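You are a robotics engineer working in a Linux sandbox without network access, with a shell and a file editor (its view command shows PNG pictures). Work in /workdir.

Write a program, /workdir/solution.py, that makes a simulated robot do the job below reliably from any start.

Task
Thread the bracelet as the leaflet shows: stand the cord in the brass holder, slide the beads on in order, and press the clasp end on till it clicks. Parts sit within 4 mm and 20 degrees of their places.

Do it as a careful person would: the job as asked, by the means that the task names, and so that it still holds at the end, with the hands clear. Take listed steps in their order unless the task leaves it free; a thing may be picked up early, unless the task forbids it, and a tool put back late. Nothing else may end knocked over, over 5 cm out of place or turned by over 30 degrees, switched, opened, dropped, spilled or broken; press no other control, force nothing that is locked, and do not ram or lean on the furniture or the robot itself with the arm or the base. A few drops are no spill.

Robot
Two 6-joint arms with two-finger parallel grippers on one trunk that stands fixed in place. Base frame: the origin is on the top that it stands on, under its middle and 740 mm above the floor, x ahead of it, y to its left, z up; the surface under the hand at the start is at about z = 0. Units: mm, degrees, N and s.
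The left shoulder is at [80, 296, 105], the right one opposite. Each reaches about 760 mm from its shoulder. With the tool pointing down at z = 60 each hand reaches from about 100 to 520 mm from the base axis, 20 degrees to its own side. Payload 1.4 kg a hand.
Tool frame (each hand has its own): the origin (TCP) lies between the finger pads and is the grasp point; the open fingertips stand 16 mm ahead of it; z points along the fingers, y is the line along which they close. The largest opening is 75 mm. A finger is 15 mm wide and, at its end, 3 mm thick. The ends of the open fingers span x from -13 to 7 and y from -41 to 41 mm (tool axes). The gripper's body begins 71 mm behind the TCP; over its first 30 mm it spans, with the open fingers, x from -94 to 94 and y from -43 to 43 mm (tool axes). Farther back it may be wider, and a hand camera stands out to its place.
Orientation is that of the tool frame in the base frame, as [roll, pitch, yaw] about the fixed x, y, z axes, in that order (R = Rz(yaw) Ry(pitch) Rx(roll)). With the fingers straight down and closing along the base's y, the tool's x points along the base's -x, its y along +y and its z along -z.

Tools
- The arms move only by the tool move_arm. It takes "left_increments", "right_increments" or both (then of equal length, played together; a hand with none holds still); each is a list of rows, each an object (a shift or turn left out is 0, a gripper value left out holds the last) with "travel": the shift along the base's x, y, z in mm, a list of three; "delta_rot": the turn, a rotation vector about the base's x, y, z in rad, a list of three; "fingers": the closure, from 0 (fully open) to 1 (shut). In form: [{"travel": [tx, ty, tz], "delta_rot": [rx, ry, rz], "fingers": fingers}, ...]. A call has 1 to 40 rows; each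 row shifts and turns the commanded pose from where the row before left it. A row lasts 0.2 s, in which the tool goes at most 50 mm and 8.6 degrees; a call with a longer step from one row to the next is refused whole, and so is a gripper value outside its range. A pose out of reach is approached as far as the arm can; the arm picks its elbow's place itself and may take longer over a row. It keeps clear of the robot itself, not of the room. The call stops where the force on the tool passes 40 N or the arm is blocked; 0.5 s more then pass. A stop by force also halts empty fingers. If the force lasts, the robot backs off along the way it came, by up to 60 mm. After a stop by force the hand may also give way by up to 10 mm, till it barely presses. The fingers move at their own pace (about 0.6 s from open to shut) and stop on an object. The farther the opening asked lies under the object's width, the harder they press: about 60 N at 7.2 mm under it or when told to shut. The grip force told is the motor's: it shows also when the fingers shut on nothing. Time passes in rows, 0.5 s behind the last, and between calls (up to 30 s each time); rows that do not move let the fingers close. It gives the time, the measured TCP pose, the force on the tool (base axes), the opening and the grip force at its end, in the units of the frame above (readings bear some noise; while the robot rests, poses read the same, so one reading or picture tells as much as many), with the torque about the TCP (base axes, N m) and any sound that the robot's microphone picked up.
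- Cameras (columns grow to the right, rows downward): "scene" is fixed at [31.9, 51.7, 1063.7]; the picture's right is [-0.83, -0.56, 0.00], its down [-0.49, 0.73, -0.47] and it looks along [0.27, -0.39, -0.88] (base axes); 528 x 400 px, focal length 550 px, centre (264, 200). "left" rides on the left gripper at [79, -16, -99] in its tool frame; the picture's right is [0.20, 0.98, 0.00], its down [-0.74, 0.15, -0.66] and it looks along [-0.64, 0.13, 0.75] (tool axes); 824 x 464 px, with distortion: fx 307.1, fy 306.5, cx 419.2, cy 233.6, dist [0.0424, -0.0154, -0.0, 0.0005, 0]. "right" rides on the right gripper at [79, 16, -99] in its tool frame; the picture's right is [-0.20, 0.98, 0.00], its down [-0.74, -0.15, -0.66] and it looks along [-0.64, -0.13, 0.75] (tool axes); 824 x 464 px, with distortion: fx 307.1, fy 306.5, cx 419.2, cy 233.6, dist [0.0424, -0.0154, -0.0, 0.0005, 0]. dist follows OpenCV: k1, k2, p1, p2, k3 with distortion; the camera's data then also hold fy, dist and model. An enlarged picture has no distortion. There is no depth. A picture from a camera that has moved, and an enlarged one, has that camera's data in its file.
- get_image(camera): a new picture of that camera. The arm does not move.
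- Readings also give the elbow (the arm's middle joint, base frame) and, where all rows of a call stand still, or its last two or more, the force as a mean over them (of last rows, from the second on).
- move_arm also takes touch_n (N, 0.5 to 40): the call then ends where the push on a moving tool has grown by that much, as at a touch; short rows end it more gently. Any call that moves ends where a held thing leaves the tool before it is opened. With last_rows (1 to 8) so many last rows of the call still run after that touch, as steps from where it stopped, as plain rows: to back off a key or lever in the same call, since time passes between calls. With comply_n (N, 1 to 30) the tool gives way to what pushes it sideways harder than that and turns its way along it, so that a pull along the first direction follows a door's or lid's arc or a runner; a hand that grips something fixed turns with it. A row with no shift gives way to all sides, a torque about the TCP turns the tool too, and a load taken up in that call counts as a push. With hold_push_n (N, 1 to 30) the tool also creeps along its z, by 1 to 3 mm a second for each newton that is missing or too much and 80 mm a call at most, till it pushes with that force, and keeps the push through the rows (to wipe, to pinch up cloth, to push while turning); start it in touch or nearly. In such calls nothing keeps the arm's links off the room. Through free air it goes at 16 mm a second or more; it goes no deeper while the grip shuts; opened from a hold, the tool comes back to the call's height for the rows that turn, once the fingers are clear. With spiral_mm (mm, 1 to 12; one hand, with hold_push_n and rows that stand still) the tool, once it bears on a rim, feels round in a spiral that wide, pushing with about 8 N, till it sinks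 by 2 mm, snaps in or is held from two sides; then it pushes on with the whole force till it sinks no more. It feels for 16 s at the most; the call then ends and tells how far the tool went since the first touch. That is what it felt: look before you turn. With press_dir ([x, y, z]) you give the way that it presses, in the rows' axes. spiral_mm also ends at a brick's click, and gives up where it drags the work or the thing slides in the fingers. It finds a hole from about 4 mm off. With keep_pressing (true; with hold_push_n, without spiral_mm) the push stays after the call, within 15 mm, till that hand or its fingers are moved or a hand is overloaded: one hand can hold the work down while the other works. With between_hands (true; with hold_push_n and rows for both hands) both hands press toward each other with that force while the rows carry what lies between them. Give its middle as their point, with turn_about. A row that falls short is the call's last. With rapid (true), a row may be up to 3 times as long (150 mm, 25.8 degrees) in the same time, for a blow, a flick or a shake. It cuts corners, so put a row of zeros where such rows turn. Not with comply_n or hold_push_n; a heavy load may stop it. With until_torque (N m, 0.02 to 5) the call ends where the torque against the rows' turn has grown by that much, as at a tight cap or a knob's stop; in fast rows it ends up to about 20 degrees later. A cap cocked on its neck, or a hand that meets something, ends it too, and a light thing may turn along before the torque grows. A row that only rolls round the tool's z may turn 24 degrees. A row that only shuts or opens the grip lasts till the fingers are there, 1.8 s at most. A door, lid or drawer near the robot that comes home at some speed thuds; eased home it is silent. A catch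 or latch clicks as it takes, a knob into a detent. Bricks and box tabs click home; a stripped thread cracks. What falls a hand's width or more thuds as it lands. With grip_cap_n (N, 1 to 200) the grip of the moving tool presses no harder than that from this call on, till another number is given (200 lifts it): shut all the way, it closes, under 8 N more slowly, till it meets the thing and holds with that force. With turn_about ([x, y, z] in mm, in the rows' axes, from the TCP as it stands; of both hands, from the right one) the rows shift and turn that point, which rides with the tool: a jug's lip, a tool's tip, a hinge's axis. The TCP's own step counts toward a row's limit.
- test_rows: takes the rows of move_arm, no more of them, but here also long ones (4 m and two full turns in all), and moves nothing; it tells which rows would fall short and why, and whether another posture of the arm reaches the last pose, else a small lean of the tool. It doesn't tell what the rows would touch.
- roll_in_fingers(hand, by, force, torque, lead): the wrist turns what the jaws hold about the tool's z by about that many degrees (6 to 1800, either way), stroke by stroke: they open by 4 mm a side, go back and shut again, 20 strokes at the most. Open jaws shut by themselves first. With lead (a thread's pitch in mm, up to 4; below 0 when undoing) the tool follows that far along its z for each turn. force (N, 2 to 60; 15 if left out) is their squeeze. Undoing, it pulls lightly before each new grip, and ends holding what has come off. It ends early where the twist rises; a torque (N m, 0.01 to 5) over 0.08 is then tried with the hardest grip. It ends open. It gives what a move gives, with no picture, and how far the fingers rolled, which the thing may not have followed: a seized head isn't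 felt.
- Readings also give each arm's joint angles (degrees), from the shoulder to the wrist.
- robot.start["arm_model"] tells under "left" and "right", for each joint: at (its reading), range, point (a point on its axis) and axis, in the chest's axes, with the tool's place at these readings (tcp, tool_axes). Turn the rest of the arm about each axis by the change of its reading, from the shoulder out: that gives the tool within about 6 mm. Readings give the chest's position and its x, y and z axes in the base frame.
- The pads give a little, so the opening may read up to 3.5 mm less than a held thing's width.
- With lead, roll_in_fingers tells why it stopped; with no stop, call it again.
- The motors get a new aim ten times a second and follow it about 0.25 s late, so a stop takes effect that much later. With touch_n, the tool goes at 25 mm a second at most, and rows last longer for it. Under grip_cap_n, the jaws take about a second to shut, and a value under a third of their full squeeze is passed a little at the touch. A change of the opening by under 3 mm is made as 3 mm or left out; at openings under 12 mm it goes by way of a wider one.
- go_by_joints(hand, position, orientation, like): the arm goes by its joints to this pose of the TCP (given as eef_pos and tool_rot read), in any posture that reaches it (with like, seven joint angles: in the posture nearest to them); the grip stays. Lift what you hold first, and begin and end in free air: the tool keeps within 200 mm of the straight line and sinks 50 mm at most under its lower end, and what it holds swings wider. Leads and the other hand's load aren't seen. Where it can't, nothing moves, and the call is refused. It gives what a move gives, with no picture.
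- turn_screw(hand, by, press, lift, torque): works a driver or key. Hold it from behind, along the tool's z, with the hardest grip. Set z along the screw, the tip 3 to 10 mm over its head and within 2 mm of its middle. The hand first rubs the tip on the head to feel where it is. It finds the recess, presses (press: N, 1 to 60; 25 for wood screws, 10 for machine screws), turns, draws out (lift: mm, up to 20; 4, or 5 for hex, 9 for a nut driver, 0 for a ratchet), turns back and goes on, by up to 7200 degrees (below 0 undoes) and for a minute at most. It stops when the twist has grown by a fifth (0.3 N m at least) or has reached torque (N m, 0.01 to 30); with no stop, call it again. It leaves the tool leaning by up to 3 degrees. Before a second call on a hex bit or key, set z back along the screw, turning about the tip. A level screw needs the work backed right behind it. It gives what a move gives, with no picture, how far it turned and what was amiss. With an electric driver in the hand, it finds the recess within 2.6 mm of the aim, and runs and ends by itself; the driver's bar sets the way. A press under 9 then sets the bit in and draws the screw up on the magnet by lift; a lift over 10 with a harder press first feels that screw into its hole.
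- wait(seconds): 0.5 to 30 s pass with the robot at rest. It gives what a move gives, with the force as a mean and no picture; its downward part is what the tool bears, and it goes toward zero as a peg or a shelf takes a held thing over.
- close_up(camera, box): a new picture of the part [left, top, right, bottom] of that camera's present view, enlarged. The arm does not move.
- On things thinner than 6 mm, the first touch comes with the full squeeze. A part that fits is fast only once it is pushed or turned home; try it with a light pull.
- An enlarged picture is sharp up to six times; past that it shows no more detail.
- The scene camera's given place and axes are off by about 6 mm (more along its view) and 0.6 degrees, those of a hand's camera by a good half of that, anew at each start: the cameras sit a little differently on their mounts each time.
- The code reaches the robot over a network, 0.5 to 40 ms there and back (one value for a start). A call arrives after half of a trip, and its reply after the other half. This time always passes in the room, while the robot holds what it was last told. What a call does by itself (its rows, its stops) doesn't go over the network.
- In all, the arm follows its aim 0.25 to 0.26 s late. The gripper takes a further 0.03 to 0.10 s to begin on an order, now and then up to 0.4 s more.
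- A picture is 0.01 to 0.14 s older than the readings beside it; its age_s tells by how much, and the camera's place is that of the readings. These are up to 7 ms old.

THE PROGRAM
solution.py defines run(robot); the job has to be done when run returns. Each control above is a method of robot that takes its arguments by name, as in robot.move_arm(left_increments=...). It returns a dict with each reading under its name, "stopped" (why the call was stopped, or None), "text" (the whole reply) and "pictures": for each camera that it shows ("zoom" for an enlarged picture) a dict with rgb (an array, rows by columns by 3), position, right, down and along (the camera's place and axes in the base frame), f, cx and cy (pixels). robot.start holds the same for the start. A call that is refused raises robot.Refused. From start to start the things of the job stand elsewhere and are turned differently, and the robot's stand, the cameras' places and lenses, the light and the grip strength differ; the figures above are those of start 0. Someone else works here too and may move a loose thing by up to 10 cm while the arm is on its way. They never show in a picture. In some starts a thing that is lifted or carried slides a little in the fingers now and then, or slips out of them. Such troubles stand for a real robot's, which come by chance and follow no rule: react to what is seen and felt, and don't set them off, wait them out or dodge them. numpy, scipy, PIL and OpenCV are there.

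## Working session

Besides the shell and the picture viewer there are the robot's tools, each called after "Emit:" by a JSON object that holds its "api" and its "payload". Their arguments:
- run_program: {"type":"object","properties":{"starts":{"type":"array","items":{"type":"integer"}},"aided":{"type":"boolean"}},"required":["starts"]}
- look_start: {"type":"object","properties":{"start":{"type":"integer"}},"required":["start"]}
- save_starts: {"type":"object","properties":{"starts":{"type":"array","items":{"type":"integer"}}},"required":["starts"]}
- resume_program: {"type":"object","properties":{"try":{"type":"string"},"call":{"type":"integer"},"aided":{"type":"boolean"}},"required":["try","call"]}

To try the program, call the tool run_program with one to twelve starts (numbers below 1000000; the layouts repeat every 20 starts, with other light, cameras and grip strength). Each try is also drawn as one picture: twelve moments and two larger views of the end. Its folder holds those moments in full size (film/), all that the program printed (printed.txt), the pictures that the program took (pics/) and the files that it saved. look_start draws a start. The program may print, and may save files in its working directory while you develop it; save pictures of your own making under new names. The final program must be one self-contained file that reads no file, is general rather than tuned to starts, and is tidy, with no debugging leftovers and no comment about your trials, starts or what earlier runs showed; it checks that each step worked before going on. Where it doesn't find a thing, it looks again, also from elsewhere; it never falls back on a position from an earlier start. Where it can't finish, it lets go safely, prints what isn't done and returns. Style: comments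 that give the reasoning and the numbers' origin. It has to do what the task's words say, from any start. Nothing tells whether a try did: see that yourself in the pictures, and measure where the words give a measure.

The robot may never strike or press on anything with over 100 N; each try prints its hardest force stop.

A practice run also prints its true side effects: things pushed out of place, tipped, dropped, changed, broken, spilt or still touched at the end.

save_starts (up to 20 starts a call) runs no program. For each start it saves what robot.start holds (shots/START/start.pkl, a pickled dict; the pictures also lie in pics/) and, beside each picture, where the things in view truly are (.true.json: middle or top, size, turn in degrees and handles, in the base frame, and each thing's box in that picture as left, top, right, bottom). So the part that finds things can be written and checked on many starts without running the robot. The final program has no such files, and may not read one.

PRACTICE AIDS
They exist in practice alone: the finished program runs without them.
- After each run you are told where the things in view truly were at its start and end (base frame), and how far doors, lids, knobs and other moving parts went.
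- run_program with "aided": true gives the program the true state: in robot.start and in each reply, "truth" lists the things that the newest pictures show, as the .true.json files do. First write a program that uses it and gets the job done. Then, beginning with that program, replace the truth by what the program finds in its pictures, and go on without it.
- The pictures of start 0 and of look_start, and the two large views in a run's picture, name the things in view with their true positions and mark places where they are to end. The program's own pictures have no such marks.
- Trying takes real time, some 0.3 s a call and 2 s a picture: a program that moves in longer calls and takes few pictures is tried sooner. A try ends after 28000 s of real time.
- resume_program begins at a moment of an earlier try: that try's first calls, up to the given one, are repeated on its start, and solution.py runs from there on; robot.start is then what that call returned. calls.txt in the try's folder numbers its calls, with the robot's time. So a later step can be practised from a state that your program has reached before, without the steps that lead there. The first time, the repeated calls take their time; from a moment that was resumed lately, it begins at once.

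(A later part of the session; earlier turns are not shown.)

```bash
cd /workdir && cat p1b.py p1c.py p2.py
```

```text
# The sizes below are the parts' own (mm), measured with this robot's camera.

def barrel(a, b, height, taper, power, crease=True, cap=None):
    """A bead about its middle, long axis along x: its wall draws in by taper toward both ends."""
    skin = [oval(a - taper * abs(z) ** power, b - taper * abs(z) ** power, z * height / 2)
            for z in np.sin(np.linspace(-np.pi / 2, np.pi / 2, 15))]
    bottom, top = [[oval(*HOLE, z)] + [oval(a - taper, b - taper, z)] * crease
                   for z in (-height / 2, height / 2)]
    solid = Solid(skin, [oval(cap, cap, height / 2, 2)] if cap else top, bottom)
    solid.half = np.array([a, b, height / 2])
    return solid


HOLE = 5.9, 3.97
CERAMIC, METAL = barrel(8.95, 7.12, 12.92, 1.19, 4.1), barrel(8.02, 6.1, 10.9, 0.8, 2.2)
# Each kind's shape, hue (degrees; None for silver) and range of saturation. The blue and the
# copper bead are spares, which the fingers only have to miss.
KINDS = {
    'spacer': (barrel(7.47, 5.55, 8.93, 0.4, 8.7, crease=False), None, (0, 0.2)),
    'teal': (CERAMIC, 181, (0.35, 1)),
    'red': (CERAMIC, 359, (0.35, 1)),
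    'blue': (CERAMIC, 231, (0.35, 1)),
    'gold': (METAL, 41, (0.52, 1)),
    'copper': (METAL, 19, (0.52, 1)),
    'crystal': (barrel(7.6, 5.67, 19.9, 0.38, 29), 40, (0.14, 0.5)),
    'clasp': (barrel(7.47, 5.52, 16.0, 0.53, 30, crease=False, cap=3.27), None, (0, 0.2)),
}
# The leaflet's order, from the holder up.
ORDER = 'spacer', 'teal', 'gold', 'red', 'crystal', 'red', 'gold', 'teal', 'spacer', 'clasp'


def slab(half_x, half_y, low, high, radius, crease=False, step=2.5):
    """A box with rounded edges; with crease, the rim of its top shows all round."""
    ball = np.vstack([oval(np.cos(t), np.cos(t), np.sin(t), 2, 16)
                      for t in np.linspace(-1.5, 1.5, 7)]) * radius
    square = np.array([(1, 1, 0), (-1, 1, 0), (-1, -1, 0), (1, -1, 0)])
    inner = square * [half_x - radius, half_y - radius, 0]
    skin = [corner + z * Z + ball for corner in inner for z in (low + radius, high - radius)]
    rim = inner + 0.7 * radius * square + (high - 0.3 * radius) * Z
    return Solid(skin, [rim] * crease, step=step)


class Group:
    """Several shapes in one frame."""

    def __init__(self, *parts):
        self.parts = parts

    def outline(self, eye):
        return tuple(map(np.vstack, zip(*[part.outline(eye) for part in self.parts])))


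class Felt:
    """The felt of a tray, as far as it shows: up to a wall's foot, or up to the rim that hides it."""

    def outline(self, eye):
        half, points, along = (71.3, 52.4), [], []
        for axis, out, run in ((0, X, Y), (0, -X, Y), (1, Y, X), (1, -Y, X)):
            edge = half[axis] * out + 4 * Z
            if eye @ out > half[axis]:
                edge = edge + 0.35 * out + 8.7 * Z
            steps = np.arange(8 - half[1 - axis], half[1 - axis] - 8, 2.5)
            points += [edge + s * run for s in steps]
            along += [run] * len(steps)
        return np.array(points), np.array(along)


TRAY = Group(slab(78, 59.1, 2, 13.9, 2.55), Felt())
HOLDER = Group(slab(55, 35, 0, 8, 1.7), slab(20, 17, 7.5, 30, 0.5, crease=True, step=1.5))
BLOCK = slab(30, 30, 0, 22, 1.0)
# The cord is stiff: an oval shaft with a chamfered tip, on a silver foot.
CORD_LENGTH, FOOT_HEIGHT = 195, 20
FOOT = Solid([oval(7.5 - inset, 5.5 - inset, z) for inset, z in ((0.6, 0), (0, 1), (0, 19), (0.6, 20))])
SHAFT = Solid([oval(4.98, 2.9, z, 3.3) for z in (FOOT_HEIGHT, CORD_LENGTH)], step=1)
CORD = Group(FOOT, SHAFT)
TIP = Solid([oval(4.98, 2.9, -60, 3.3), oval(4.98, 2.9, -1.13, 3.3), oval(4.03, 2.07, 0, 3.3)],
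            top=[oval(4.03, 2.07, 0, 3.3)], step=0.3)
CORD_GRIP = np.array([0, 0, 9])  # where the shaft crosses the pads (tool axes)
# Heights over the bench: the floors of the block's and the holder's sockets, the holder's top.
BLOCK_FLOOR, HOLDER_FLOOR, HOLDER_TOP = 6, 14, 30
# A bead may rest upright, on its wide side, on its narrow side or, if it has a top, upside down.
RESTS = np.eye(3), turn(X * np.pi / 2), turn(Y * np.pi / 2), turn(X * np.pi)
# The cord's tip is in reach only with the tool leaning 25 degrees or more, so beads are taken at 28.
LEAN = 28
# Leaning farther back or forward, the gripper's body or its camera would come down on a tray.
LEANS = -35, 37


class GiveUp(Exception):
    """The job cannot go on; the text tells why."""


class Slipped(Exception):
    """What the fingers held has left them."""


def axes_for(heading, lean):
    """Tool axes: fingers down, leaning toward heading (degrees), closing across it."""
    return turn_z(heading) @ turn(-Y * np.radians(lean)) @ np.diag([-1, 1, -1])


def polar(azimuth, radius):
    return radius * turn_z(azimuth) @ X


def row_between(a, b):
    return {'travel': (b.p - a.p).tolist(), 'delta_rot': rotvec(b.R @ a.R.T).tolist()}


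class Kinematics:
    """The right arm, from the model that the robot gives of itself."""

    MOVING = [0, 1, 3, 4, 5, 6]  # the third of the seven listed joints is a dummy
    STIFFNESS = np.array([80, 80, 80, 10, 10, 10])  # N m/rad, from how each yields to a load

    def __init__(self, start):
        model = start['arm_model']['right']
        chest = Pose(start['chest position'], np.transpose(start['chest axes']))
        self.at, self.range, points, axes = (np.array(model[key])[self.MOVING]
                                             for key in ('at', 'range', 'point', 'axis'))
        self.points, self.axes = chest(points), unit(axes @ chest.R.T)
        self.tool = chest @ Pose(model['tcp'], Rotation.from_matrix(np.transpose(model['tool_axes'])).as_matrix())
        self.base = self.points[0] * [1, 1, 0]

    def forward(self, joints):
        """The tool's pose, and each joint's point and axis."""
        link, points, axes = Pose(), [], []
        for point, axis, angle in zip(self.points, self.axes, np.radians(joints - self.at)):
            points.append(link(point))
            axes.append(link.R @ axis)
            R = turn(axis * angle)
            link = link @ Pose(point - R @ point, R)
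        return link @ self.tool, np.array(points), np.array(axes)

    def solve(self, pose, spare=2):
        """Joint angles, elbow up and spare degrees short of every limit; None if there are none."""
        azimuth = bearing(pose.p - self.base)
        joints = np.array([azimuth, 10, 90, 60, 90, (azimuth - bearing(pose.R[:, 1]) + 270) % 360 - 180])
        for _ in range(50):
            tool, points, axes = self.forward(joints)
            error = np.r_[pose.p - tool.p, 200 * rotvec(pose.R @ tool.R.T)]
            if abs(error).max() < 0.05:
                room = np.minimum(joints - self.range[:, 0], self.range[:, 1] - joints)
                return joints if room.min() >= spare else None
            J = np.vstack([np.cross(axes, tool.p - points).T, 200 * axes.T])
            step = np.degrees(np.linalg.solve(J.T @ J + 25 * np.eye(6), J.T @ error))
            joints = joints + step * min(1, 20 / abs(step).max())
        return None


class Hand:
    """The right hand and its camera.

    The motors' readings are some degrees off the truth. Hence poses are kept in a frame that is
    levelled anew at each place (see level), and whatever must be exact is measured in the same
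    picture, or the same posture, as the thing it has to meet."""

    # Boxes round the fingers, the body and the camera (tool axes, low and high corner).
    BOXES = np.array([[(-40, -40, -71), (10, 40, 16)], [(-94, -43, -110), (10, 43, -71)],
                      [(10, 0, -125), (103, 37, -88)]])
    # The arm is soft, about 1 mm a newton: trailing its aim by so many mm is a light touch, and
    # more than friction can account for.
    TOUCH = 7

    def __init__(self, robot):
        self.robot, self.model = robot, Kinematics(robot.start)
        self.tilt, self.rise = np.eye(3), 0.0
        self.holding, self.heard = 0, ''  # the width of what is held; the sounds so far
        self.bench = None  # the holder's pose, which tells where wall, leaflet and loom are
        self.cord = None  # where the cord stands
        self.note(robot.start)
        self.given_mount = self.read.inv() @ View(robot.start['pictures']['right']).pose
        self.mount = self.given_mount

    def note(self, reply):
        self.read = Pose(reply['right_eef_pos'],
                         Rotation.from_euler('xyz', reply['right_tool_rot'], degrees=True).as_matrix())
        self.joints = np.array(reply['right_joint angles'])[Kinematics.MOVING]
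        self.width = reply['right_width']
        self.heard += str(reply.get('heard', ''))

    def levelled(self, read):
        return Pose(read.p + self.rise * Z, self.tilt @ read.R)

    def as_read(self, pose):
        return Pose(pose.p - self.rise * Z, self.tilt.T @ pose.R)

    @property
    def pose(self):
        return self.levelled(self.read)

    def level(self, seen):
        """Corrects the frame by a thing known to stand flat on the bench; returns its new pose."""
        upright = turn(np.cross(seen.R[:, 2], Z))
        place = self.pose.p + upright @ (seen.p - self.pose.p)
        self.tilt, self.rise = upright @ self.tilt, self.rise - place[2]
        return Pose(place * [1, 1, 0], upright @ seen.R)

    def look(self, point=None, span=0):
        """A picture; with a point, enlarged so that span (mm) about it fills the height."""
        if point is None:
            picture = self.robot.get_image(camera='right')['pictures']['right']
        else:
            wide = self.robot.start['pictures']['right']
            size = np.array(wide['rgb'].shape[1::-1])
            x, y, depth = (self.pose @ self.mount).inv()(point)
            k = wide['f'] / max(depth, 1)
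            half = size / 2 * np.clip(k * span / size[1], 1 / 6, 1)
            middle = np.clip([wide['cx'] + k * x, wide['cy'] + k * y], half, size - half)
            box = [int(round(edge)) for edge in (*(middle - half), *(middle + half))]
            picture = self.robot.close_up(camera='right', box=box)['pictures']['zoom']
        view = View(picture)
        self.read = view.pose @ self.given_mount.inv()
        view.pose = self.pose @ self.mount
        return view

    def send(self, rows, **options):
        """Plays the rows; returns whether they ran to their end."""
        for first in range(0, len(rows), 40):
            reply = self.robot.move_arm(right_increments=rows[first:first + 40], **options)
            self.note(reply)
            if self.holding and reply['stopped']:
                self.note(self.robot.wait(seconds=1))
            if self.width < self.holding - 4:
                self.holding = 0
                raise Slipped('the part slipped from the fingers')
            if reply['stopped']:
                return False
        return True

    def move(self, shift, spin=np.zeros(3), pace=25):
        """A straight move from where the last one ended, at most pace mm and 6 degrees a row."""
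        count = int(max(np.linalg.norm(shift) / pace, np.degrees(np.linalg.norm(spin)) / 6)) + 1
        row = {'travel': (shift / count).tolist(), 'delta_rot': (spin / count).tolist()}
        return self.send([row] * count + [{}])

    def go(self, goal, pace=25):
        """Goes straight to the goal; friction may leave it 2 or 3 mm short."""
        self.move(goal.p - self.pose.p, rotvec(goal.R @ self.pose.R.T), pace)

    def creep(self, point, goal, within):
        """Brings a point of the tool down to the goal, and to within so many mm of it sideways.

        The joints stick for 1 to 3 mm and then jump, unless they are kept moving one way. So the
        hand sinks all along, the more slowly the farther it is off, and steers in small steps.
        Returns False if something stops it more than 4 mm short."""
        aim = self.pose.p[2]
        for _ in range(30):
            error = goal - self.pose(point)
            off, left, lag = np.hypot(*error[:2]), -error[2], self.pose.p[2] - aim
            if lag > self.TOUCH:
                self.move((lag - 2) * Z)
                return left < 4
            if left < 0.6 and off < within:
                break
            sink = (np.clip(left / 3, 1, 4) if off < within + left / 6 else 0.3) * (left > 0.6)
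            steer = error[:2] * min(0.8, (0.7 + off / 3) / (off + 1e-9))
            if not self.move(np.r_[steer, -sink]):
                return False
            aim -= sink
        return True

    def open(self, width):
        self.holding = 0
        self.send([{'fingers': 1 - width / 75}])

    def close(self, force):
        self.send([{'fingers': 1}, {}], grip_cap_n=force)

    def lower(self, depth):
        """Goes down by depth (mm), or to a light touch, which is taken back; returns how far it got."""
        start, sunk, lag = self.pose.p[2], 0, 0
        while lag < self.TOUCH and sunk < depth - 1:
            step = np.clip(depth - sunk, 2, 3)
            self.move(-step * Z)
            lag, sunk = lag + step - (start - self.pose.p[2] - sunk), start - self.pose.p[2]
        if lag > 3:
            self.move((lag - 2) * Z)
        return sunk

    def push(self, point, forces, done):
        """Pushes straight down at a point of the tool with each force (N) in turn, until done().

        A plain downward aim would bend the soft wrist and shove the work sideways. So each joint
        is aimed off by just the angle that its share of the force will bend it back."""
        start, joints = self.read, self.joints
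        _, points, axes = self.model.forward(joints)
        lever = np.cross(axes, start(point) - points)[:, 2] / 1000
        aim, aims = self.model.forward(joints)[0], []
        shift, spin = np.zeros(3), np.zeros(3)
        for force in forces:
            aims.append(aim)
            aim = self.model.forward(joints - np.degrees(lever * force / Kinematics.STIFFNESS))[0]
            aim = aim.moved(shift, spin)
            if not self.send([row_between(aims[-1], aim), {}, {}]):
                return done()
            if done():
                break
            # What the model misses shows as a sideways or turning drift, and is fed back.
            drift = rotvec(start.R @ self.read.R.T)
            aside = (start(point) - self.read(point)) * [1, 1, 0] - np.cross(drift, self.read.R @ point)
            shift, spin = shift + 0.6 * aside, spin + 0.6 * drift
        back = [aim] + aims[::-1]
        self.send([row_between(a, b) for a, b in zip(back, back[1:])] + [{}])
        return done()

    def clearance(self, joints):
        """How far (mm) the arm stays from the standing cord and from what bounds the bench."""
        read, points, axes = self.model.forward(joints)
        tool, gap = self.levelled(read), np.inf
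        # Balls round the elbow, the forearm and the wrist's motors.
        outward = axes[4] * np.sign(axes[4] @ (points[4] - points[5]))
        balls = np.array([points[2], (points[2] + points[3]) / 2, points[3], points[4] + 22 * outward, points[5]])
        radii = np.array([55, 45, 45, 39, 39])
        if self.cord is not None:
            rod = self.cord * [1, 1, 0] + np.arange(20, 220, 10)[:, None] * Z
            local = tool.inv()(rod)[:, None]
            outside = np.maximum(0, np.maximum(self.BOXES[:, 0] - local, local - self.BOXES[:, 1]))
            gap = min(np.linalg.norm(outside, axis=2).min() - 8,
                      (np.linalg.norm(rod[:, None] - balls, axis=2) - radii).min() - 12)
        if self.bench is not None:
            corners = tool([c for box in self.BOXES for c in itertools.product(*box.T)])
            gap = min(gap, 2 * (corners[8:, 2].min() - 14))  # body and camera stay over the trays' walls
            for places, radius in ((corners, 0), (balls, radii)):
                # From the holder: the wall is 345 mm to the right, the loom's parts (135 high)
                # begin 350 mm to the left, the leaflet leans back from 145 mm behind.
                right, behind, up = self.bench.inv()(places).T
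                bounds = [345 - right, np.maximum(350 + right, up - 135), 145 + 0.25 * up - behind]
                gap = min(gap, np.min(bounds - np.array(radius)))
        return gap

    def lookout(self, azimuth, radius=180, lean=5, height=170):
        """A pose drawn in toward the arm's base, where it can swing past everything on the bench."""
        return self.levelled(Pose(self.model.base + polar(azimuth, radius) + height * Z, axes_for(azimuth, lean)))

    def room(self, *poses):
        """The least clearance (mm) at these poses; below zero if one is out of reach."""
        postures = [self.model.solve(self.as_read(pose)) for pose in poses]
        return min(-np.inf if joints is None else self.clearance(joints) for joints in postures)

    def route(self, goal, then=()):
        """Rows of a clear way to the goal, from which the poses in then can be reached; or None."""
        if self.room(goal, *then) < 3:
            return None
        start, end = self.joints, self.model.solve(self.as_read(goal))
        wanted = min(25, self.clearance(start), self.clearance(end)) - 3
        floor = min(55, self.pose.p[2], goal.p[2]) - 5
        # Straight, or else drawn in toward the base at either end, or both, and no farther than need be.
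        vias = [[]]
        for radius in (230, 180):
            first, last = (self.model.solve(self.as_read(self.lookout(joints[0], radius, 10))) for joints in (start, end))
            vias += [[last], [first], [first, last]]
        for margin, via in itertools.product((wanted, min(wanted, 10)), vias):
            stops = [start, *via, end]
            # Steps of 3.5 degrees at the shoulder and 6 at the wrist stay within a row's limits.
            path = [start] + [joints for a, b in zip(stops, stops[1:]) for joints in np.linspace(
                a, b, int(max(abs(b - a)[:3].max() / 3.5, abs(b - a)[3:].max() / 6)) + 2)[1:]]
            poses = [self.model.forward(joints)[0] for joints in path]
            if min(pose.p[2] for pose in poses) + self.rise < floor or min(map(self.clearance, path)) < margin:
                continue
            # Only the robot knows whether the hand would meet its own body.
            probe = poses[:-1:len(poses) // 25 + 2] + [poses[-1]] + [self.as_read(pose) for pose in then]
            verdict = self.robot.test_rows(right_increments=[row_between(*ab) for ab in zip(probe, probe[1:])])
            if 'every row is in reach' in verdict['text']:
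                return self.rows_along(poses)
            short = re.search(r'row (\d+)', verdict['text'])
            if short and int(short[1]) >= len(probe) - 1 - len(then):
                return None
        return None

    @staticmethod
    def rows_along(poses):
        rows = []
        for row in map(row_between, poses, poses[1:]):
            count = int(max(np.linalg.norm(row['travel']) / 45, np.linalg.norm(row['delta_rot']) / 0.14)) + 1
            rows += [{key: [x / count for x in value] for key, value in row.items()}] * count
        return rows + [{}]

    def travel(self, goal, then=()):
        """Goes to the goal by a clear way; returns False if there is none."""
        rows = self.route(goal, then)
        if rows is None:
            return False
        if not self.send(rows) or np.linalg.norm(self.pose.p - goal.p) > 25:
            raise GiveUp('the arm was stopped on its way')
        return True
```

```bash
cd /workdir && sed -n 1,380p p3.py
```

```text
def distinct(finds, apart):
    """The finds (merit, pose, ...), best first, less those that lie close to a better one."""
    kept = []
    for find in sorted(finds, key=lambda find: -find[0]):
        if all(np.linalg.norm(find[1].p - other[1].p) > apart for other in kept):
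            kept.append(find)
    return kept


def flat_things(view, shape, swing):
    """Where on the bench a wooden shape may stand, turned up to swing degrees from crosswise.

    Returns (merit, pose); a merit is 2 for an outline that is there in full and 1 for half of it."""
    wood = view.woody()
    top, rough = wood.overhead(np.array([320, -200, 10]), 480, 3), []
    for x, y in itertools.product((190, 330, 470), range(-500, 201, 140)):
        poses = [Pose((x, y, 0), turn_z(yaw - 90)) for yaw in range(-swing, swing + 1, 7)]
        rough += top.search(shape, poses, 75)[:1]
    found = []
    for score, pose in distinct(rough, 40)[:4]:
        pose, share = wood.fit(shape, pose, 8, 5, (8, 6, 4, 3, 2, 2))
        found.append((score + share, Pose(pose.p * [1, 1, 0], aligned(pose.R, Z))))
    return [find for find in found if find[0] > 1.15]


def locate(view, shape, guess, reach, swing):
    """The pose of a wooden shape within reach (mm) and swing (degrees) of the guess, or None.

    A part of the outline cannot tell how the shape is tilted; with no swing, only its place is sought."""
    wood = view.woody()
    poses = [Pose(guess.p, turn_z(yaw) @ guess.R) for yaw in range(-swing, swing + 1, 4)]
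    for score, pose in wood.overhead(guess.p + 10 * Z, 110 + reach, 2 if swing else 0.7).search(shape, poses, reach)[:1]:
        pose, share = wood.match(shape, pose, *((10, 5) if swing else (3, 0.4)), 1)
        in_view = view.shows(view.project(pose(shape.outline(pose.inv()(view.pose.p))[0]))).mean()
        if score > 0.25 and share > 0.6 and in_view > (0.55 if swing else 0.15) and pose.R[2, 2] > 0.985:
            # Grey edges are the sharper ones, except among a tray's many rims.
            return pose if shape is TRAY else view.fit(shape, pose, 2.5, 2 if swing else 0.4, (3, 2, 2))[0]
    return None


def fingertip_error(views, hand_poses):
    """How far the camera sits from its given place (tool axes), told by the open fingertips.

    The dark fingers keep their place while the background changes, so the brightest of several
    pictures shows them against something light."""
    eye, rays = (hand_poses[0].inv() @ views[0].pose).p, []
    steps = np.arange(10, -10, -0.05)
    for side in (-1, 1):
        tip = np.array([7, side * 39.2, 16])
        patch = tip + steps[:, None, None] * unit(np.cross(Y, tip - eye)) + steps[None, :, None] * Y
        red = np.max([view.sample(view.project(pose(patch)))[..., 0] for view, pose in zip(views, hand_poses)], 0)
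        dark, light = np.percentile(red, (4, 70))
        _, labels, stats, _ = cv2.connectedComponentsWithStats((red < 0.55 * dark + 0.45 * light).astype('u1'))
        finger = 1 + stats[1:, cv2.CC_STAT_AREA].argmax()
        row = stats[finger, cv2.CC_STAT_TOP]
        ray = patch[row, int(np.flatnonzero(labels[row + 20] == finger).mean())] - eye
        rays.append(ray / np.hypot(ray[0], ray[2]))
    distance = 78.4 / (rays[1][1] - rays[0][1])
    return np.array([7, 0, 16]) - distance * (rays[0] + rays[1]) / 2 - eye


def extent(kind, R, direction):
    """A bead's size along a direction."""
    return 2 * abs(direction @ R) @ KINDS[kind][0].half


def named_like(kind, R, like):
    """Of the turns under which a bead looks the same, the one nearest to like. The clasp end has a top."""
    flips = ((1, 1, 1), (-1, -1, 1), (1, -1, -1), (-1, 1, -1))[:2 if kind == 'clasp' else 4]
    return max((R * flip for flip in flips), key=lambda S: np.trace(S @ like.T))


def capped_end_ahead(view, pose):
    """The pose of a clasp end that lies on its side, turned so that its groove, 2 to 5 mm from
    the open end, is where the picture shows it."""
    along = np.arange(-6, 6.1, 0.25)
    across = np.cross(pose.R[:, 2], Z) * np.array([-2, 0, 2])[:, None, None]
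    back = pose(along[:, None] * Z) + across + extent('clasp', pose.R, Z) / 2 * Z
    slope = abs(np.diff(view.sample(view.project(back)).sum(2))).sum(0)
    return pose if slope[:16].sum() > slope[-16:].sum() else Pose(pose.p, turn_z(180) @ pose.R)


def bead_grip(kind, bead, heading, lean):
    """The tool's pose for a bead: the fingertips' near corner just behind and below its middle."""
    R = axes_for(heading, lean)
    below = min(extent(kind, bead.R, Z) / 2 - 1.5, 5.5)
    corner = bead.p - polar(heading, 2.5 + max(0, LEAN - lean) / 13) - below * Z
    lowest = min(0, (R @ [-11.7, 0, 0])[2])
    return Pose(corner - lowest * Z - R @ [7, 0, 16], R)


def pinched(kind, held):
    """The pads centre a bead and turn it square to themselves."""
    for_threading = axes_for(0, LEAN).T @ turn_z(-90)
    return Pose(held.p * [1, 0, 1], named_like(kind, aligned(held.R, Y), for_threading))


def opening_for(kind, held):
    """The fingers' opening to come down round a bead: 5 mm to spare on each side."""
    return extent(kind, aligned(held.R, Y), Y) + 10


def finger_ends(opening):
    """Points (tool axes) on the last 12 mm of the open fingers."""
    return [(x, side * (opening / 2 + out), z) for x in (-5, 1, 7) for side in (-1, 1) for out in (0, 3) for z in (4, 16)]


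def upright_lean(held):
    """The tool's lean at which the held thing stands upright."""
    return np.degrees(np.arctan2(-held.R[0, 2], -held.R[2, 2]))


def fit_for_threading(held):
    """Whether the tool could bring the bead, held so, over the cord's tip."""
    return held.R[1, 0] < -0.9 and LEAN - 4 < upright_lean(held) < 45


def cord_grip(place, lean):
    """The lowest grip that keeps the gripper's body 12 mm or more over the cord's top."""
    R = axes_for(bearing(place.R[:, 1]), lean)
    return Pose(place.p + (146 - 0.8 * lean) * Z - R @ CORD_GRIP, R)


def hanging(foot):
    """The pose, in the tool's frame, of a cord that runs from that foot up through the pads."""
    up = unit(CORD_GRIP - foot)
    across = unit(np.cross(up, -Y))
    return Pose(foot, np.array([np.cross(across, up), across, up]).T)


class Aim:
    """How far ahead of a hole (mm) to aim. One camera tells depth only to about a millimetre,
    but errs much alike from look to look; so each hit and each miss teaches something."""

    OFFSETS = np.arange(-4, 4.1, 0.2)

    def __init__(self, play, expected):
        self.play, self.belief = play, np.exp(-0.5 * ((self.OFFSETS - expected) / 1.3) ** 2)

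    def chance(self, offset):
        return 0.03 + 0.9 / (1 + ((self.OFFSETS - offset) / self.play) ** 4)

    def best(self):
        return max(self.OFFSETS, key=lambda offset: self.belief @ self.chance(offset))

    def learn(self, offset, hit):
        self.belief *= self.chance(offset) if hit else 1 - self.chance(offset)
        if hit:
            # The next bead will sit a little differently in the fingers.
            self.belief = gaussian_filter1d(self.belief, 3)
        self.belief /= self.belief.sum()


class Job:
    def __init__(self, robot):
        self.hand = Hand(robot)
        self.white = np.ones(3)
        self.holder = self.block = self.tip = None
        self.trays, self.beads = [], []
        self.last_seen = {}  # by kind: where a bead was before it went missing
        self.rests = RESTS[:1]  # beads are looked for upright until one goes missing
        self.stack = HOLDER_FLOOR + FOOT_HEIGHT  # where the next bead will come to rest
        self.load = None  # the kind of the bead last taken up, and its pose in the tool's frame
        self.tip_looks = 0
        # Against the light leaflet the dark cord looks a little thinner, and so farther, than it is.
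        self.aim = Aim(1.3, -1.0)

    # Finding things

    def take_stock(self):
        self.survey()
        for tray in self.trays:
            self.scan(tray.p)

    def survey(self):
        """Swings round close to the base; finds holder, trays and block, and checks the camera."""
        hand, views, tips, poses = self.hand, [], [], []
        hand.open(75)
        first = hand.joints[0]
        for azimuth in [first] + [a for a in (0, 35, 70) if abs(a - first) > 15]:
            if hand.travel(hand.lookout(azimuth)):
                views.append(hand.look())
                if hand.mount is hand.given_mount:
                    tips.append(hand.look(hand.pose([7, 0, 16]), 65))
                    poses.append(hand.pose)
        if tips:
            error = fingertip_error(tips, poses)
            hand.mount = hand.mount.moved(error * (np.linalg.norm(error) < 12))
            # Most of what is seen is the grey bench, which gives the camera's colour cast.
            pixels = np.vstack([view.smooth[::4, ::4].reshape(-1, 3) for view in views])
            pixels = pixels[(pixels.sum(1) > 250) & (pixels.max(1) < 250)]
            self.white = np.median(pixels / pixels.mean(1, keepdims=True), 0)
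        # A finger may hide a thing from all of those places.
        for azimuth, radius, lean in ((17, 200, 15), (52, 200, 15), (-15, 150, -5), (52, 150, -5)):
            if self.read_layout(views):
                return
            if hand.travel(hand.lookout(azimuth, radius, lean)):
                views.append(hand.look())
        if not self.read_layout(views):
            raise GiveUp('holder, cord and both trays were not all found')

    def read_layout(self, views):
        def best(shape, swing, apart, not_near=()):
            finds = distinct([find for view in views for find in flat_things(view, shape, swing)], apart)
            return [pose for _, pose in finds if all(np.linalg.norm(pose.p - other.p) > 75 for other in not_near)]

        self.trays = best(TRAY, 91, 100)[:2]
        if self.tip:
            return len(self.trays) == 2
        holders = best(HOLDER, 21, 60, self.trays)[:1]
        # Seen from afar, the holder's brass and a tray's corner both look much like the block.
        blocks = best(BLOCK, 49, 40, self.trays + holders)[:1]
        if holders:
            self.note_holder(holders[0])
        if blocks:
            self.block, self.hand.cord = blocks[0], blocks[0].p
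        return len(self.trays) == 2 and holders and blocks

    def note_holder(self, holder):
        # The bench stands about square to the robot: up to 6 degrees of a skew are the wrist's error.
        skew = bearing(holder.R[:, 1])
        self.holder, self.hand.bench = holder, Pose(holder.p, turn_z(skew - np.clip(skew, -6, 6) - 90))

    def level_on(self, view, shape, guess, reach, swing=8):
        """Finds a flat thing again and levels the frame, and the view, on it; returns its pose or None."""
        seen = locate(view, shape, guess, reach, swing)
        if seen is not None:
            seen = self.hand.level(seen)
            view.pose = self.hand.pose @ self.hand.mount
        return seen

    def level_near(self, view, point):
        """Levels on the tray at that point, if there is one. What was noted in it moves along
        with its new pose; returns that move."""
        for i in np.argsort([np.linalg.norm(tray.p - point) for tray in self.trays]):
            tray = self.trays[i]
            seen = self.level_on(view, TRAY, tray, 45) if np.linalg.norm(tray.p - point) < 130 else None
            if seen is not None:
                self.trays[i], move = seen, seen @ tray.inv()
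                self.beads = [(merit, move @ pose if np.linalg.norm(pose.p - tray.p) < 95 else pose, kind)
                              for merit, pose, kind in self.beads]
                return move
        return Pose()

    def ground(self, points, beads=()):
        """The height of what is known to be under each point: bench, tray, holder, block or bead."""
        things = [(tray, half, top) for tray in self.trays for half, top in (((78, 59), 14), ((71, 52), 4))]
        things += [(self.holder, (55, 35), 8), (self.holder, (20, 17), HOLDER_TOP), (self.block, (30, 30), 22)]
        things += [(Pose(pose.p, turn_z(bearing(pose.R[:, 0]))), (10, 8.5), 2 * pose.p[2]) for _, pose, _ in beads]
        heights = np.zeros(np.shape(points)[:-1])
        for thing, half, top in things:
            heights = np.where((abs(thing.inv()(points)[..., :2]) < half).all(-1), top, heights)
        return heights

    def kind_of(self, view, shape, pose):
        """The kind of bead that has this shape and the colour seen inside it, or None."""
        hue, saturation = view.colour(shape, pose, self.white)
        for kind, (its_shape, its_hue, (least, most)) in KINDS.items():
            if its_shape is shape and least <= saturation <= most and (
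                    its_hue is None or abs((hue - its_hue + 180) % 360 - 180) < 11):
                return kind
        return None

    def beads_at(self, view, spot, reach, least=1.35):
        """The beads that rest within reach (mm) of a spot of felt or bench, as (merit, pose, kind)."""
        top, finds = view.overhead(spot + 7 * Z, reach + 25, 0.5), []
        for shape in dict.fromkeys(shape for shape, _, _ in KINDS.values()):
            has_top = shape is KINDS['clasp'][0]
            for rest in self.rests[:3 + has_top]:
                middle, lying = spot + abs(rest[2]) @ shape.half * Z, abs(rest[2, 2]) < 0.5
                poses = [Pose(middle, turn_z(yaw) @ rest) for yaw in range(0, 360 if has_top and lying else 180, 15)]
                for score, pose in top.search(shape, poses, reach)[:1]:
                    kind = score > 0.4 and self.kind_of(view, shape, pose)
                    if kind:
                        pose, share = view.match(shape, pose, 5, (1.5, 1.5, 10), 0.3)
                        score = max([0] + [score for score, _ in view.coarse(pose.p, 0.35).search(shape, [pose], 0)])
                        pose = Pose(pose.p, aligned(pose.R, Z))
                        doubt = 0.06 * (rest is not RESTS[0]) + abs(pose.p[2] - middle[2]) / 100
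                        finds.append((1.5 * score + 0.5 * share - doubt,
                                      capped_end_ahead(view, pose) if has_top and lying else pose, kind))
        return [find for find in distinct(finds, 12) if find[0] > least]

    def scan(self, point):
        """Looks over the 170 mm round a point from above, and notes the beads there."""
        hand = self.hand
        azimuth, distance = bearing(point - hand.model.base), np.hypot(*(point - hand.model.base)[:2])

        def awkwardness(radius, lean, height):
            # The camera is 90 mm behind the fingers and 80 above them; its view is free of the
            # fingers about 21 degrees off the tool's axis. Lower down it sees less at once.
            off_axis = np.degrees(np.arctan2(distance - radius + 90, height + 80)) - lean
            return abs(off_axis - 21) + abs(radius + 30 - distance) / 10 + (170 - height) / 8

        hand.open(75)
        stands = itertools.product((150, 180, 220, 260), (0, 5, 10, 15), (170, 115))
        lookouts = (hand.lookout(azimuth, *stand) for stand in sorted(stands, key=lambda stand: awkwardness(*stand)))
        if not any(hand.room(lookout) > 15 and hand.travel(lookout) for lookout in lookouts):
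            return
        view = hand.look(point, 170)
        self.level_near(view, point)
        tiles = [point + (x, y, 3) for x, y in itertools.product(range(-72, 73, 36), repeat=2)]
        finds = [find for tile in tiles if view.shows(view.project(tile)) for find in self.beads_at(view, tile, 21)]
        # What is seen on the cord, or in line with it, is no loose bead.
        finds = [find for find in finds if find[1].p[2] < 25 and np.hypot(*(find[1].p - self.holder.p)[:2]) > 25]
        self.beads = distinct(finds + [(0, *bead[1:]) for bead in self.beads], 14)

    def find(self, kind):
        """A loose bead of that kind: a known one, else looked for round its last place, then all over."""
        def places():
            last = self.last_seen.get(kind)
            if last is not None:
                yield last
            yield from [tray.p for tray in self.trays]
            self.rests = RESTS
            if last is not None:
                yield from [last + polar(azimuth, 110) for azimuth in range(0, 360, 60)]
            self.survey()
            yield from [tray.p for tray in self.trays]
            yield from [self.holder((right, behind, 0)) for behind in (-70, 60, -200) for right in range(-280, 281, 140)]

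        for place in itertools.chain([None], places()):
            if place is not None:
                self.scan(place * [1, 1, 0])
            for bead in self.beads:
                if bead[2] == kind:
                    self.beads.remove(bead)
                    return bead[1]
        raise GiveUp(f'no loose {kind} bead was found')

    def in_hand(self, view, shape, held):
        """Where a bead sits in the tool's frame; the pads leave it free only to slide and pivot on them."""
        def past_finger(points):
            return points[:, 1] < shape.half[0] - 1.5

        view, fits = view.within(self.hand.pose), []
        across = unit(np.cross(Y, held.p - view.pose.p))
        guesses = [held.moved(slide * across, Y * np.radians(pivot))
                   for slide in np.arange(-7, 7.1, 0.7) for pivot in range(-30, 31, 10)]
        ranked = view.coarse(held.p, 0.3).search(shape, guesses, 0.2, past_finger)
        for _, guess in [(0, held)] + distinct(ranked, 1)[:3]:
            guess = Pose(guess.p * [1, 0, 1], guess.R)
            pose, share = view.match(shape, guess, (0.8, 0.3, 0.8), (0.7, 1.5, 0.7), 0.2, past_finger)
            # Of two poses that fit about as well, that nearer to the last known one is likelier.
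            change = np.linalg.norm(pose.p - held.p) / 40 + np.linalg.norm(rotvec(pose.R @ held.R.T)) / 3
            fits.append((share - change, pose))
        return max(fits, key=lambda fit: fit[0])[1]

    # The cord

    def cord_lean(self):
        """As upright as the wrist allows on the whole way, for the camera to keep the foot in view."""
        for lean in range(15, 46, 2):
            way = cord_grip(self.block, lean).moved(24 * Z), cord_grip(self.holder, lean).moved(42 * Z)
            if all(self.hand.model.solve(self.hand.as_read(pose), 4) is not None for pose in way):
                return lean
        raise GiveUp('the cord is out of reach')

    def take_cord(self):
        """Grips the cord by its narrow sides; returns the pose of its foot in the tool's frame."""
        hand = self.hand
        for _ in range(5):
            hand.open(45)
            if not hand.travel(cord_grip(self.block, self.cord_lean()).moved(10 * Z - 80 * self.block.R[:, 1])):
                raise GiveUp('there is no clear way to the cord')
            for back, reach, swing in ((40, 60, 16), (0, 20, 16), (0, 10, 0)):
                block = self.level_on(hand.look(self.block.p + 15 * Z, 70 + 2 * reach), BLOCK, self.block, reach, swing)
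                if block is None:
                    break
                self.block, hand.cord = block, block.p
                if swing:
                    lean = self.cord_lean()
                    hand.go(cord_grip(block, lean).moved(5 * Z - back * block.R[:, 1]))
            else:
                hand.creep(CORD_GRIP, cord_grip(block, lean)(CORD_GRIP), 1)
                hand.close(30)
                block = self.level_on(hand.look(block.p + 15 * Z, 80), BLOCK, block, 6, 0) or block
                if 8 < hand.width < 11:
                    hand.holding, hand.cord = hand.width, None
```

```bash
cd /workdir && sed -n 381,719p p3.py
```

```text
                    return hanging(hand.pose.inv()(block.p + BLOCK_FLOOR * Z))
                hand.open(45)
            hand.move(-60 * self.block.R[:, 1])
            self.survey()
        raise GiveUp('the cord could not be gripped')

    def stand_cord(self):
        hand = self.hand
        held = self.take_cord()

        def above_socket(gap):
            return self.holder.moved((HOLDER_TOP + gap) * Z)

        def near_foot(points):
            return held.inv()(hand.pose.inv()(points))[:, 2] < 60

        # Out of the block's 16 mm socket; the arm can lift it higher only nearer to its base.
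        hand.move(24 * Z, pace=8)
        hand.move(18 * Z + 25 * unit((hand.model.base - hand.pose.p) * [1, 1, 0]), pace=15)
        # Short of the socket the whole holder is in view.
        for back in (25 + upright_lean(held), 40 + upright_lean(held)):
            hand.go(above_socket(16).moved(-back * self.holder.R[:, 1]) @ held.inv(), pace=15)
            holder = self.level_on(hand.look(self.holder.p + 25 * Z, 140), HOLDER, self.holder, 50)
            if holder is not None:
                break
        else:
            raise GiveUp('the holder is not where it was seen')
        self.note_holder(holder)
        aim, ahead, hand.heard = Aim(0.9, 0), holder.R[:, 1], ''
        for _ in range(10):
            hand.go(above_socket(15) @ held.inv(), pace=10)
            for gap in (7, 0.5):
                view = hand.look(self.holder.p + 35 * Z, 75)
                self.holder = self.level_on(view, HOLDER, self.holder, 12, 0) or self.holder
                foot = view.coarse(self.holder.p, 0.4).search(CORD, [hand.pose @ held], 15, near_foot)[0][1]
                held = hanging(hand.pose.inv()(view.match(CORD, foot, 0.5, 1, 0.2, near_foot)[0].p))
                hand.creep(held.p, above_socket(gap).p + aim.best() * ahead, 0.4 + gap / 20)
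            offset = (hand.pose(held.p) - self.holder.p) @ ahead
            hand.lower(hand.pose(held.p)[2] - HOLDER_FLOOR - 1)
            if hand.pose(held.p)[2] < HOLDER_FLOOR + 6:
                break
            aim.learn(offset, False)
            hand.move(8 * Z)
        else:
            raise GiveUp('the cord would not go into the holder')
        snapped = self.press(CORD_GRIP)
        hand.cord = self.holder.p
        hand.move(-80 * ahead)
        if not snapped:
            raise GiveUp('the foot of the cord did not snap into the holder')
        self.learn_tip()

    def press(self, point):
        """Presses what stands between the fingers straight down, ever harder, and lets go of it.

        Returns whether it was heard to snap home. It does so only if it is square to its seat;
        if not, it settles while it is let go, and is gripped and pressed anew."""
        hand, start = self.hand, self.hand.pose
        for _ in range(4):
            hand.close(60)
            snapped = hand.push(point, np.arange(3, 40, 2.5), lambda: bool(re.search('snap|click', hand.heard)))
            hand.open(36)
            if snapped:
                return True
            hand.go(start.moved(6 * Z))
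            hand.creep(point, start(point), 1)
        return False

    def learn_tip(self):
        """From behind the cord's tip, in the posture for threading, levels on the holder."""
        hand = self.hand
        self.tip = self.holder.moved((HOLDER_FLOOR + CORD_LENGTH) * Z)
        R = axes_for(bearing(self.holder.R[:, 1]), LEAN)
        if not hand.travel(Pose(self.tip.p - 75 * self.holder.R[:, 1] + 10 * Z, R)):
            raise GiveUp('the tip of the cord is out of reach')
        holder = self.level_on(hand.look(self.holder.p + 15 * Z, 110), HOLDER, self.holder, 30)
        if holder is None:
            raise GiveUp('the holder is not seen from above')
        self.holder, self.tip = holder, holder.moved((HOLDER_FLOOR + CORD_LENGTH) * Z)
        self.high_frame, self.station = (hand.tilt, hand.rise), hand.pose
        if not self.see_tip(hand.look(self.tip.p - 8 * Z, 50), 12, 25):
            raise GiveUp('the cord does not stand in the holder')

    def see_tip(self, view, reach, length):
        """Measures the cord's tip by its top length (mm); returns whether it was seen."""
        def keep(points):
            return points[:, 2] > self.tip.p[2] - length

        for score, pose in view.coarse(self.tip.p, 0.4).search(TIP, [self.tip], reach, keep):
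            pose, share = view.match(TIP, pose, 4, 1, 0.2, keep)
            if score + share > 1.1:
                # Across the picture each look is exact; along the ray it is averaged with earlier ones.
                self.tip_looks = min(self.tip_looks + 1, 5)
                ray = unit(pose.p - view.pose.p)
                place = pose.p - ray * ((pose.p - self.tip.p) @ ray) * (1 - 1 / self.tip_looks)
                self.tip = Pose(place, self.tip.R)
                return True
        return False

    # The beads

    def grips(self, kind, bead):
        """The tool's poses that could take a bead, best first.

        Best is the grip for threading. Near the wall, the arm's own base or another bead, or for
        one that has fallen over, there are only makeshift ones, and it has to be set down again."""
        ways = []
        for across, askew, lean in itertools.product([*bead.R.T[:2], *-bead.R.T[:2]], (0, 15, -15),
                                                     (LEAN, 15, 3, -10, -25, *LEANS)):
            if abs(across[2]) < 0.5:
                grip = bead_grip(kind, bead, bearing(across) + 90 + askew, lean)
                held, room = pinched(kind, grip.inv() @ bead), self.hand.room(grip, grip.moved(50 * Z))
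                left_tilted = abs(upright_lean(held) - np.clip(upright_lean(held), *LEANS))
                twist = abs((bearing(grip.R[:, 1]) - bearing(bead.p - self.hand.model.base) + 90) % 360 - 180)
                fingers = grip(finger_ends(opening_for(kind, held)))
                crowded = np.mean(self.ground(fingers, self.beads) > np.maximum(fingers[:, 2], bead.p[2]))
                cost = (10 * (not fit_for_threading(held)) + 4 * (askew != 0) + abs(lean - LEAN) / 15
                        + twist / 30 + left_tilted / 2 + 2 * max(0, 14 - room) + 200 * crowded)
                ways += [(cost, grip)] * int(room > 3)
        return [grip for _, grip in sorted(ways, key=lambda way: way[0])]

    def approach(self, grip):
        """Goes to 50 mm over a grip, if the grip itself, with 3 mm to spare, is in reach too."""
        inward = unit((self.hand.model.base - grip.p) * [1, 1, 0])
        return self.hand.travel(grip.moved(50 * Z), [grip.moved(3 * inward - Z)])

    def see_again(self, kind, bead, reach):
        """A close look for a bead within reach (mm) of where it was seen; its pose or None."""
        view, spot = self.hand.look(bead.p, 20 + 2 * reach), bead.p - extent(kind, bead.R, Z) / 2 * Z
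        # Known to be there, it may be fainter than a new find. Its depth may be some mm off.
        finds = [find for rise in (0, -4, 4) for find in self.beads_at(view, spot + rise * Z, reach, 1.1)]
        for _, pose, seen in distinct(finds, 12):
            if seen == kind:
                # Which way a fallen clasp end points was told better from straight above.
                turns = [named_like(kind, R, bead.R) for R in (pose.R, turn_z(180) @ pose.R)]
                return Pose(pose.p, max(turns, key=lambda R: np.trace(R @ bead.R.T)))
        return None

    def pick(self, kind):
        """Takes up a bead of that kind; returns its pose in the tool's frame."""
        hand, bead, hindered = self.hand, self.find(kind), []
        for _ in range(10):
            grip = next((grip for grip in self.grips(kind, bead)
                         if all(np.linalg.norm(rotvec(grip.R @ R.T)) > 0.4 for R in hindered) and self.approach(grip)), None)
            if grip is None:
                raise GiveUp(f'the {kind} bead is out of reach')
            held = grip.inv() @ bead
            opening = opening_for(kind, held)
            hand.open(opening)
            bead = self.level_near(hand.look(), bead.p) @ bead
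            for above, reach in ((14, 25), (0, 8), (0, 5)):
                seen = self.see_again(kind, bead, reach)
                if seen is None or np.linalg.norm(rotvec(seen.R @ bead.R.T)) > np.radians(15):
                    break
                bead = seen
                if above:
                    hand.go(bead.moved(above * Z) @ held.inv(), pace=12)
                elif not hand.creep(held.p, bead.p, 1):
                    hindered.append(grip.R)
                    break
            else:
                hand.close(18)
                if 9 < opening - hand.width < 13:
                    hand.holding, self.load = hand.width, (kind, pinched(kind, hand.pose.inv() @ bead))
                    hand.move(55 * Z, pace=15)
                    return self.load[1]
                hand.open(opening)
            hand.move(max(0, 65 - hand.pose.p[2]) * Z)
            if seen is None:
                self.last_seen[kind] = bead.p
            bead = seen or self.find(kind)
        raise GiveUp(f'the {kind} bead could not be gripped')

    def free_places(self):
        """Bare places on the bench, nearest first, at an easy distance from the arm's base."""
        patch = np.array(list(itertools.product(range(-35, 36, 7), range(-35, 36, 7), [0])))
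        places = [self.holder((right, behind, 0)) for right in range(-220, 221, 20) for behind in range(-200, 61, 20)]
        places = [place for place in places if 235 < np.linalg.norm(place - self.hand.model.base) < 400
                  and not self.ground(place + patch, self.beads).any()]
        return sorted(places, key=lambda place: np.linalg.norm(place - self.hand.pose.p))

    def set_down(self, kind, held):
        """Stands the held bead on the bench, where it can then be taken in the grip for threading.

        One that had fallen over is left with a tilt of some 15 degrees, from which it rights itself."""
        hand = self.hand
        short = turn(Y * np.radians(upright_lean(held) - np.clip(upright_lean(held), *LEANS)))
        for place in self.free_places():
            azimuth = bearing(place - hand.model.base)
            for heading in (azimuth, azimuth - 35, azimuth + 35):
                bead = Pose(place + KINDS[kind][0].half[2] * Z, turn_z(heading - 90))
                if hand.room(bead_grip(kind, bead, heading, LEAN)) < 28:
                    continue
                for flip in (0, 180):
                    R = bead.R @ turn_z(flip) @ held.R.T @ short
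                    tool = Pose(bead.p - R @ held.p, R)
                    if hand.room(tool) > 14 and self.approach(tool):
                        self.level_near(hand.look(), place)
                        hand.go(tool.moved(16 * Z), pace=12)
                        hand.lower(35)
                        self.beads.insert(0, (2, Pose(hand.pose(held.p), bead.R), kind))
                        hand.open(hand.width + 12)
                        hand.move(55 * Z)
                        return
        raise GiveUp(f'there is no room to set the {kind} bead down')

    def to_station(self):
        """Goes behind the cord's tip, and takes up the frame that was levelled there."""
        self.hand.tilt, self.hand.rise = self.high_frame
        if not self.hand.travel(self.station):
            raise GiveUp('there is no clear way to the tip of the cord')

    def onto_cord(self, kind, held):
        """Brings the held bead over the tip and down onto it; False if it sits too badly for that."""
        hand, shape = self.hand, KINDS[kind][0]
        ahead = self.tip.R[:, 1]

        def above_tip(gap):
            return self.tip.moved((gap + shape.half[2]) * Z) @ held.inv()

        self.to_station()
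        hand.heard = ''
        for _ in range(8):
            hand.go(above_tip(15))
            for gap, next_gap in ((15, 7), (7, 0.5)):
                view = hand.look(self.tip.p + (gap / 2 + shape.half[2] - 7) * Z, gap + 2 * shape.half[2] + 20)
                held = self.in_hand(view, shape, held)
                self.load = kind, held
                if not fit_for_threading(held):
                    hand.move(10 * Z - 45 * ahead)
                    return False
                if not self.see_tip(view, 10, 14):
                    break
                mouth = held(-shape.half[2] * Z)
                hand.creep(mouth, self.tip.p + next_gap * Z + self.aim.best() * ahead, 0.5 + next_gap / 20)
            else:
                offset = (hand.pose(mouth) - self.tip.p) @ ahead
                hand.lower(hand.pose(mouth)[2] - self.tip.p[2] + 8)
                on = hand.pose(mouth)[2] < self.tip.p[2] - 4
                self.aim.learn(offset, on)
                if on:
                    return True
            hand.move(8 * Z)
        raise GiveUp(f'the {kind} bead would not go onto the cord')

    def back_off(self):
        """Opens the fingers and draws them back from round the cord."""
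        self.hand.open(50)
        self.hand.move(-50 * self.tip.R[:, 1])
        self.hand.go(self.station)

    def see_shaft(self, view):
        """Finds the cord sideways by its brown, 17 to 57 mm under the tip, where it stays bare to
        the end. Returns how far off it is; the wrist's play alone may account for 7 mm."""
        offsets = np.arange(-20, 20.1, 0.5)[:, None] * self.tip.R[:, 0]
        band = self.tip.p - np.arange(17, 58, 4)[:, None, None] * Z + offsets
        brown = np.median(view.woody().sample(view.project(band))[..., 0], 0)
        return offsets[gaussian_filter1d(brown, 7).argmax()]

    def bare_down_to(self):
        """Seen from the station: the height down to which the shaft is bare."""
        view = self.hand.look((self.holder.p + self.tip.p) / 2 + 20 * Z, 220)
        heights = np.arange(self.tip.p[2] - 4, HOLDER_TOP, -0.5)
        up = (self.tip.p + self.see_shaft(view) - self.holder.p) / self.tip.p[2]
        face = self.holder.p + heights[:, None] * up - 2.9 * self.tip.R[:, 1]
        colours = np.log(view.sample(view.project(face)[None])[0] + 10)
        shaft = np.median(colours[abs(heights - 172) < 20], 0)
        covered = gaussian_filter1d(np.linalg.norm(colours - shaft, axis=1), 2) > 0.45
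        return heights[covered.argmax()]

    def is_on(self, kind):
        if kind == 'clasp':
            return self.bare_down_to() > self.tip.p[2] - 8
        return self.bare_down_to() > self.stack + KINDS[kind][0].half[2]

    def thread(self, kind):
        """Slides a bead of that kind onto the cord; one that is lost on the way is sought and taken again."""
        hand = self.hand
        for _ in range(10):
            try:
                held = self.pick(kind)
                if not (fit_for_threading(held) and self.onto_cord(kind, held)):
                    self.set_down(*self.load)
                    continue
                # The clasp end stays on the tip; a bead is led down a little, and slides on by itself.
                hand.lower(0 if kind == 'clasp' else 25)
            except Slipped:
                pass
            place = hand.pose.p
            if np.linalg.norm(place - self.tip.p) < 60:
                self.back_off()
                if self.is_on(kind):
                    self.stack += 2 * KINDS[kind][0].half[2]
                    return
            self.last_seen[kind], self.rests = place, RESTS
            hand.move(max(0, 65 - hand.pose.p[2]) * Z)
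        raise GiveUp(f'the {kind} bead could not be threaded')

    def close_clasp(self):
        """Grips the clasp end, which has settled on the tip with its middle level with it, and presses it home."""
        hand = self.hand
        grip = bead_grip('clasp', self.tip, bearing(self.tip.R[:, 1]), LEAN)
        middle = grip.inv()(self.tip.p)
        hand.go(grip.moved(8 * Z), pace=12)
        hand.creep(middle, self.tip.p + self.see_shaft(hand.look(self.tip.p - 30 * Z, 80)), 1)
        snapped = self.press(middle)
        self.back_off()
        if not (snapped and self.is_on('clasp')):
            raise GiveUp('the clasp end did not click on')

    def withdraw(self):
        """Sets down whatever is still held, and draws the hand back from the work."""
        hand = self.hand
        if hand.holding and self.load:
            self.set_down(*self.load)
        elif hand.holding:
            # The cord stands on its own foot.
            hand.lower(60)
            hand.open(45)
            hand.move(80 * unit(hand.pose.R[:, 0] * [1, 1, 0]))
        hand.travel(hand.lookout(hand.joints[0]))


def run(robot):
    job = Job(robot)
    steps = [('find the parts', job.take_stock), ('stand the cord in the holder', job.stand_cord)]
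    steps += [(f'put on the {kind}', lambda kind=kind: job.thread(kind)) for kind in ORDER]
    steps += [('press the clasp end home', job.close_clasp)]
    try:
        while steps:
            steps[0][1]()
            steps.pop(0)
        print('The bracelet is threaded and its clasp end has clicked.')
    except (GiveUp, Slipped, robot.Refused) as reason:
        print(f'Stopped, as {reason}. Not done:', '; '.join(name for name, _ in steps))
    try:
        job.withdraw()
    except (GiveUp, Slipped, robot.Refused) as reason:
        print(f'The hand is not drawn back, as {reason}.')
```

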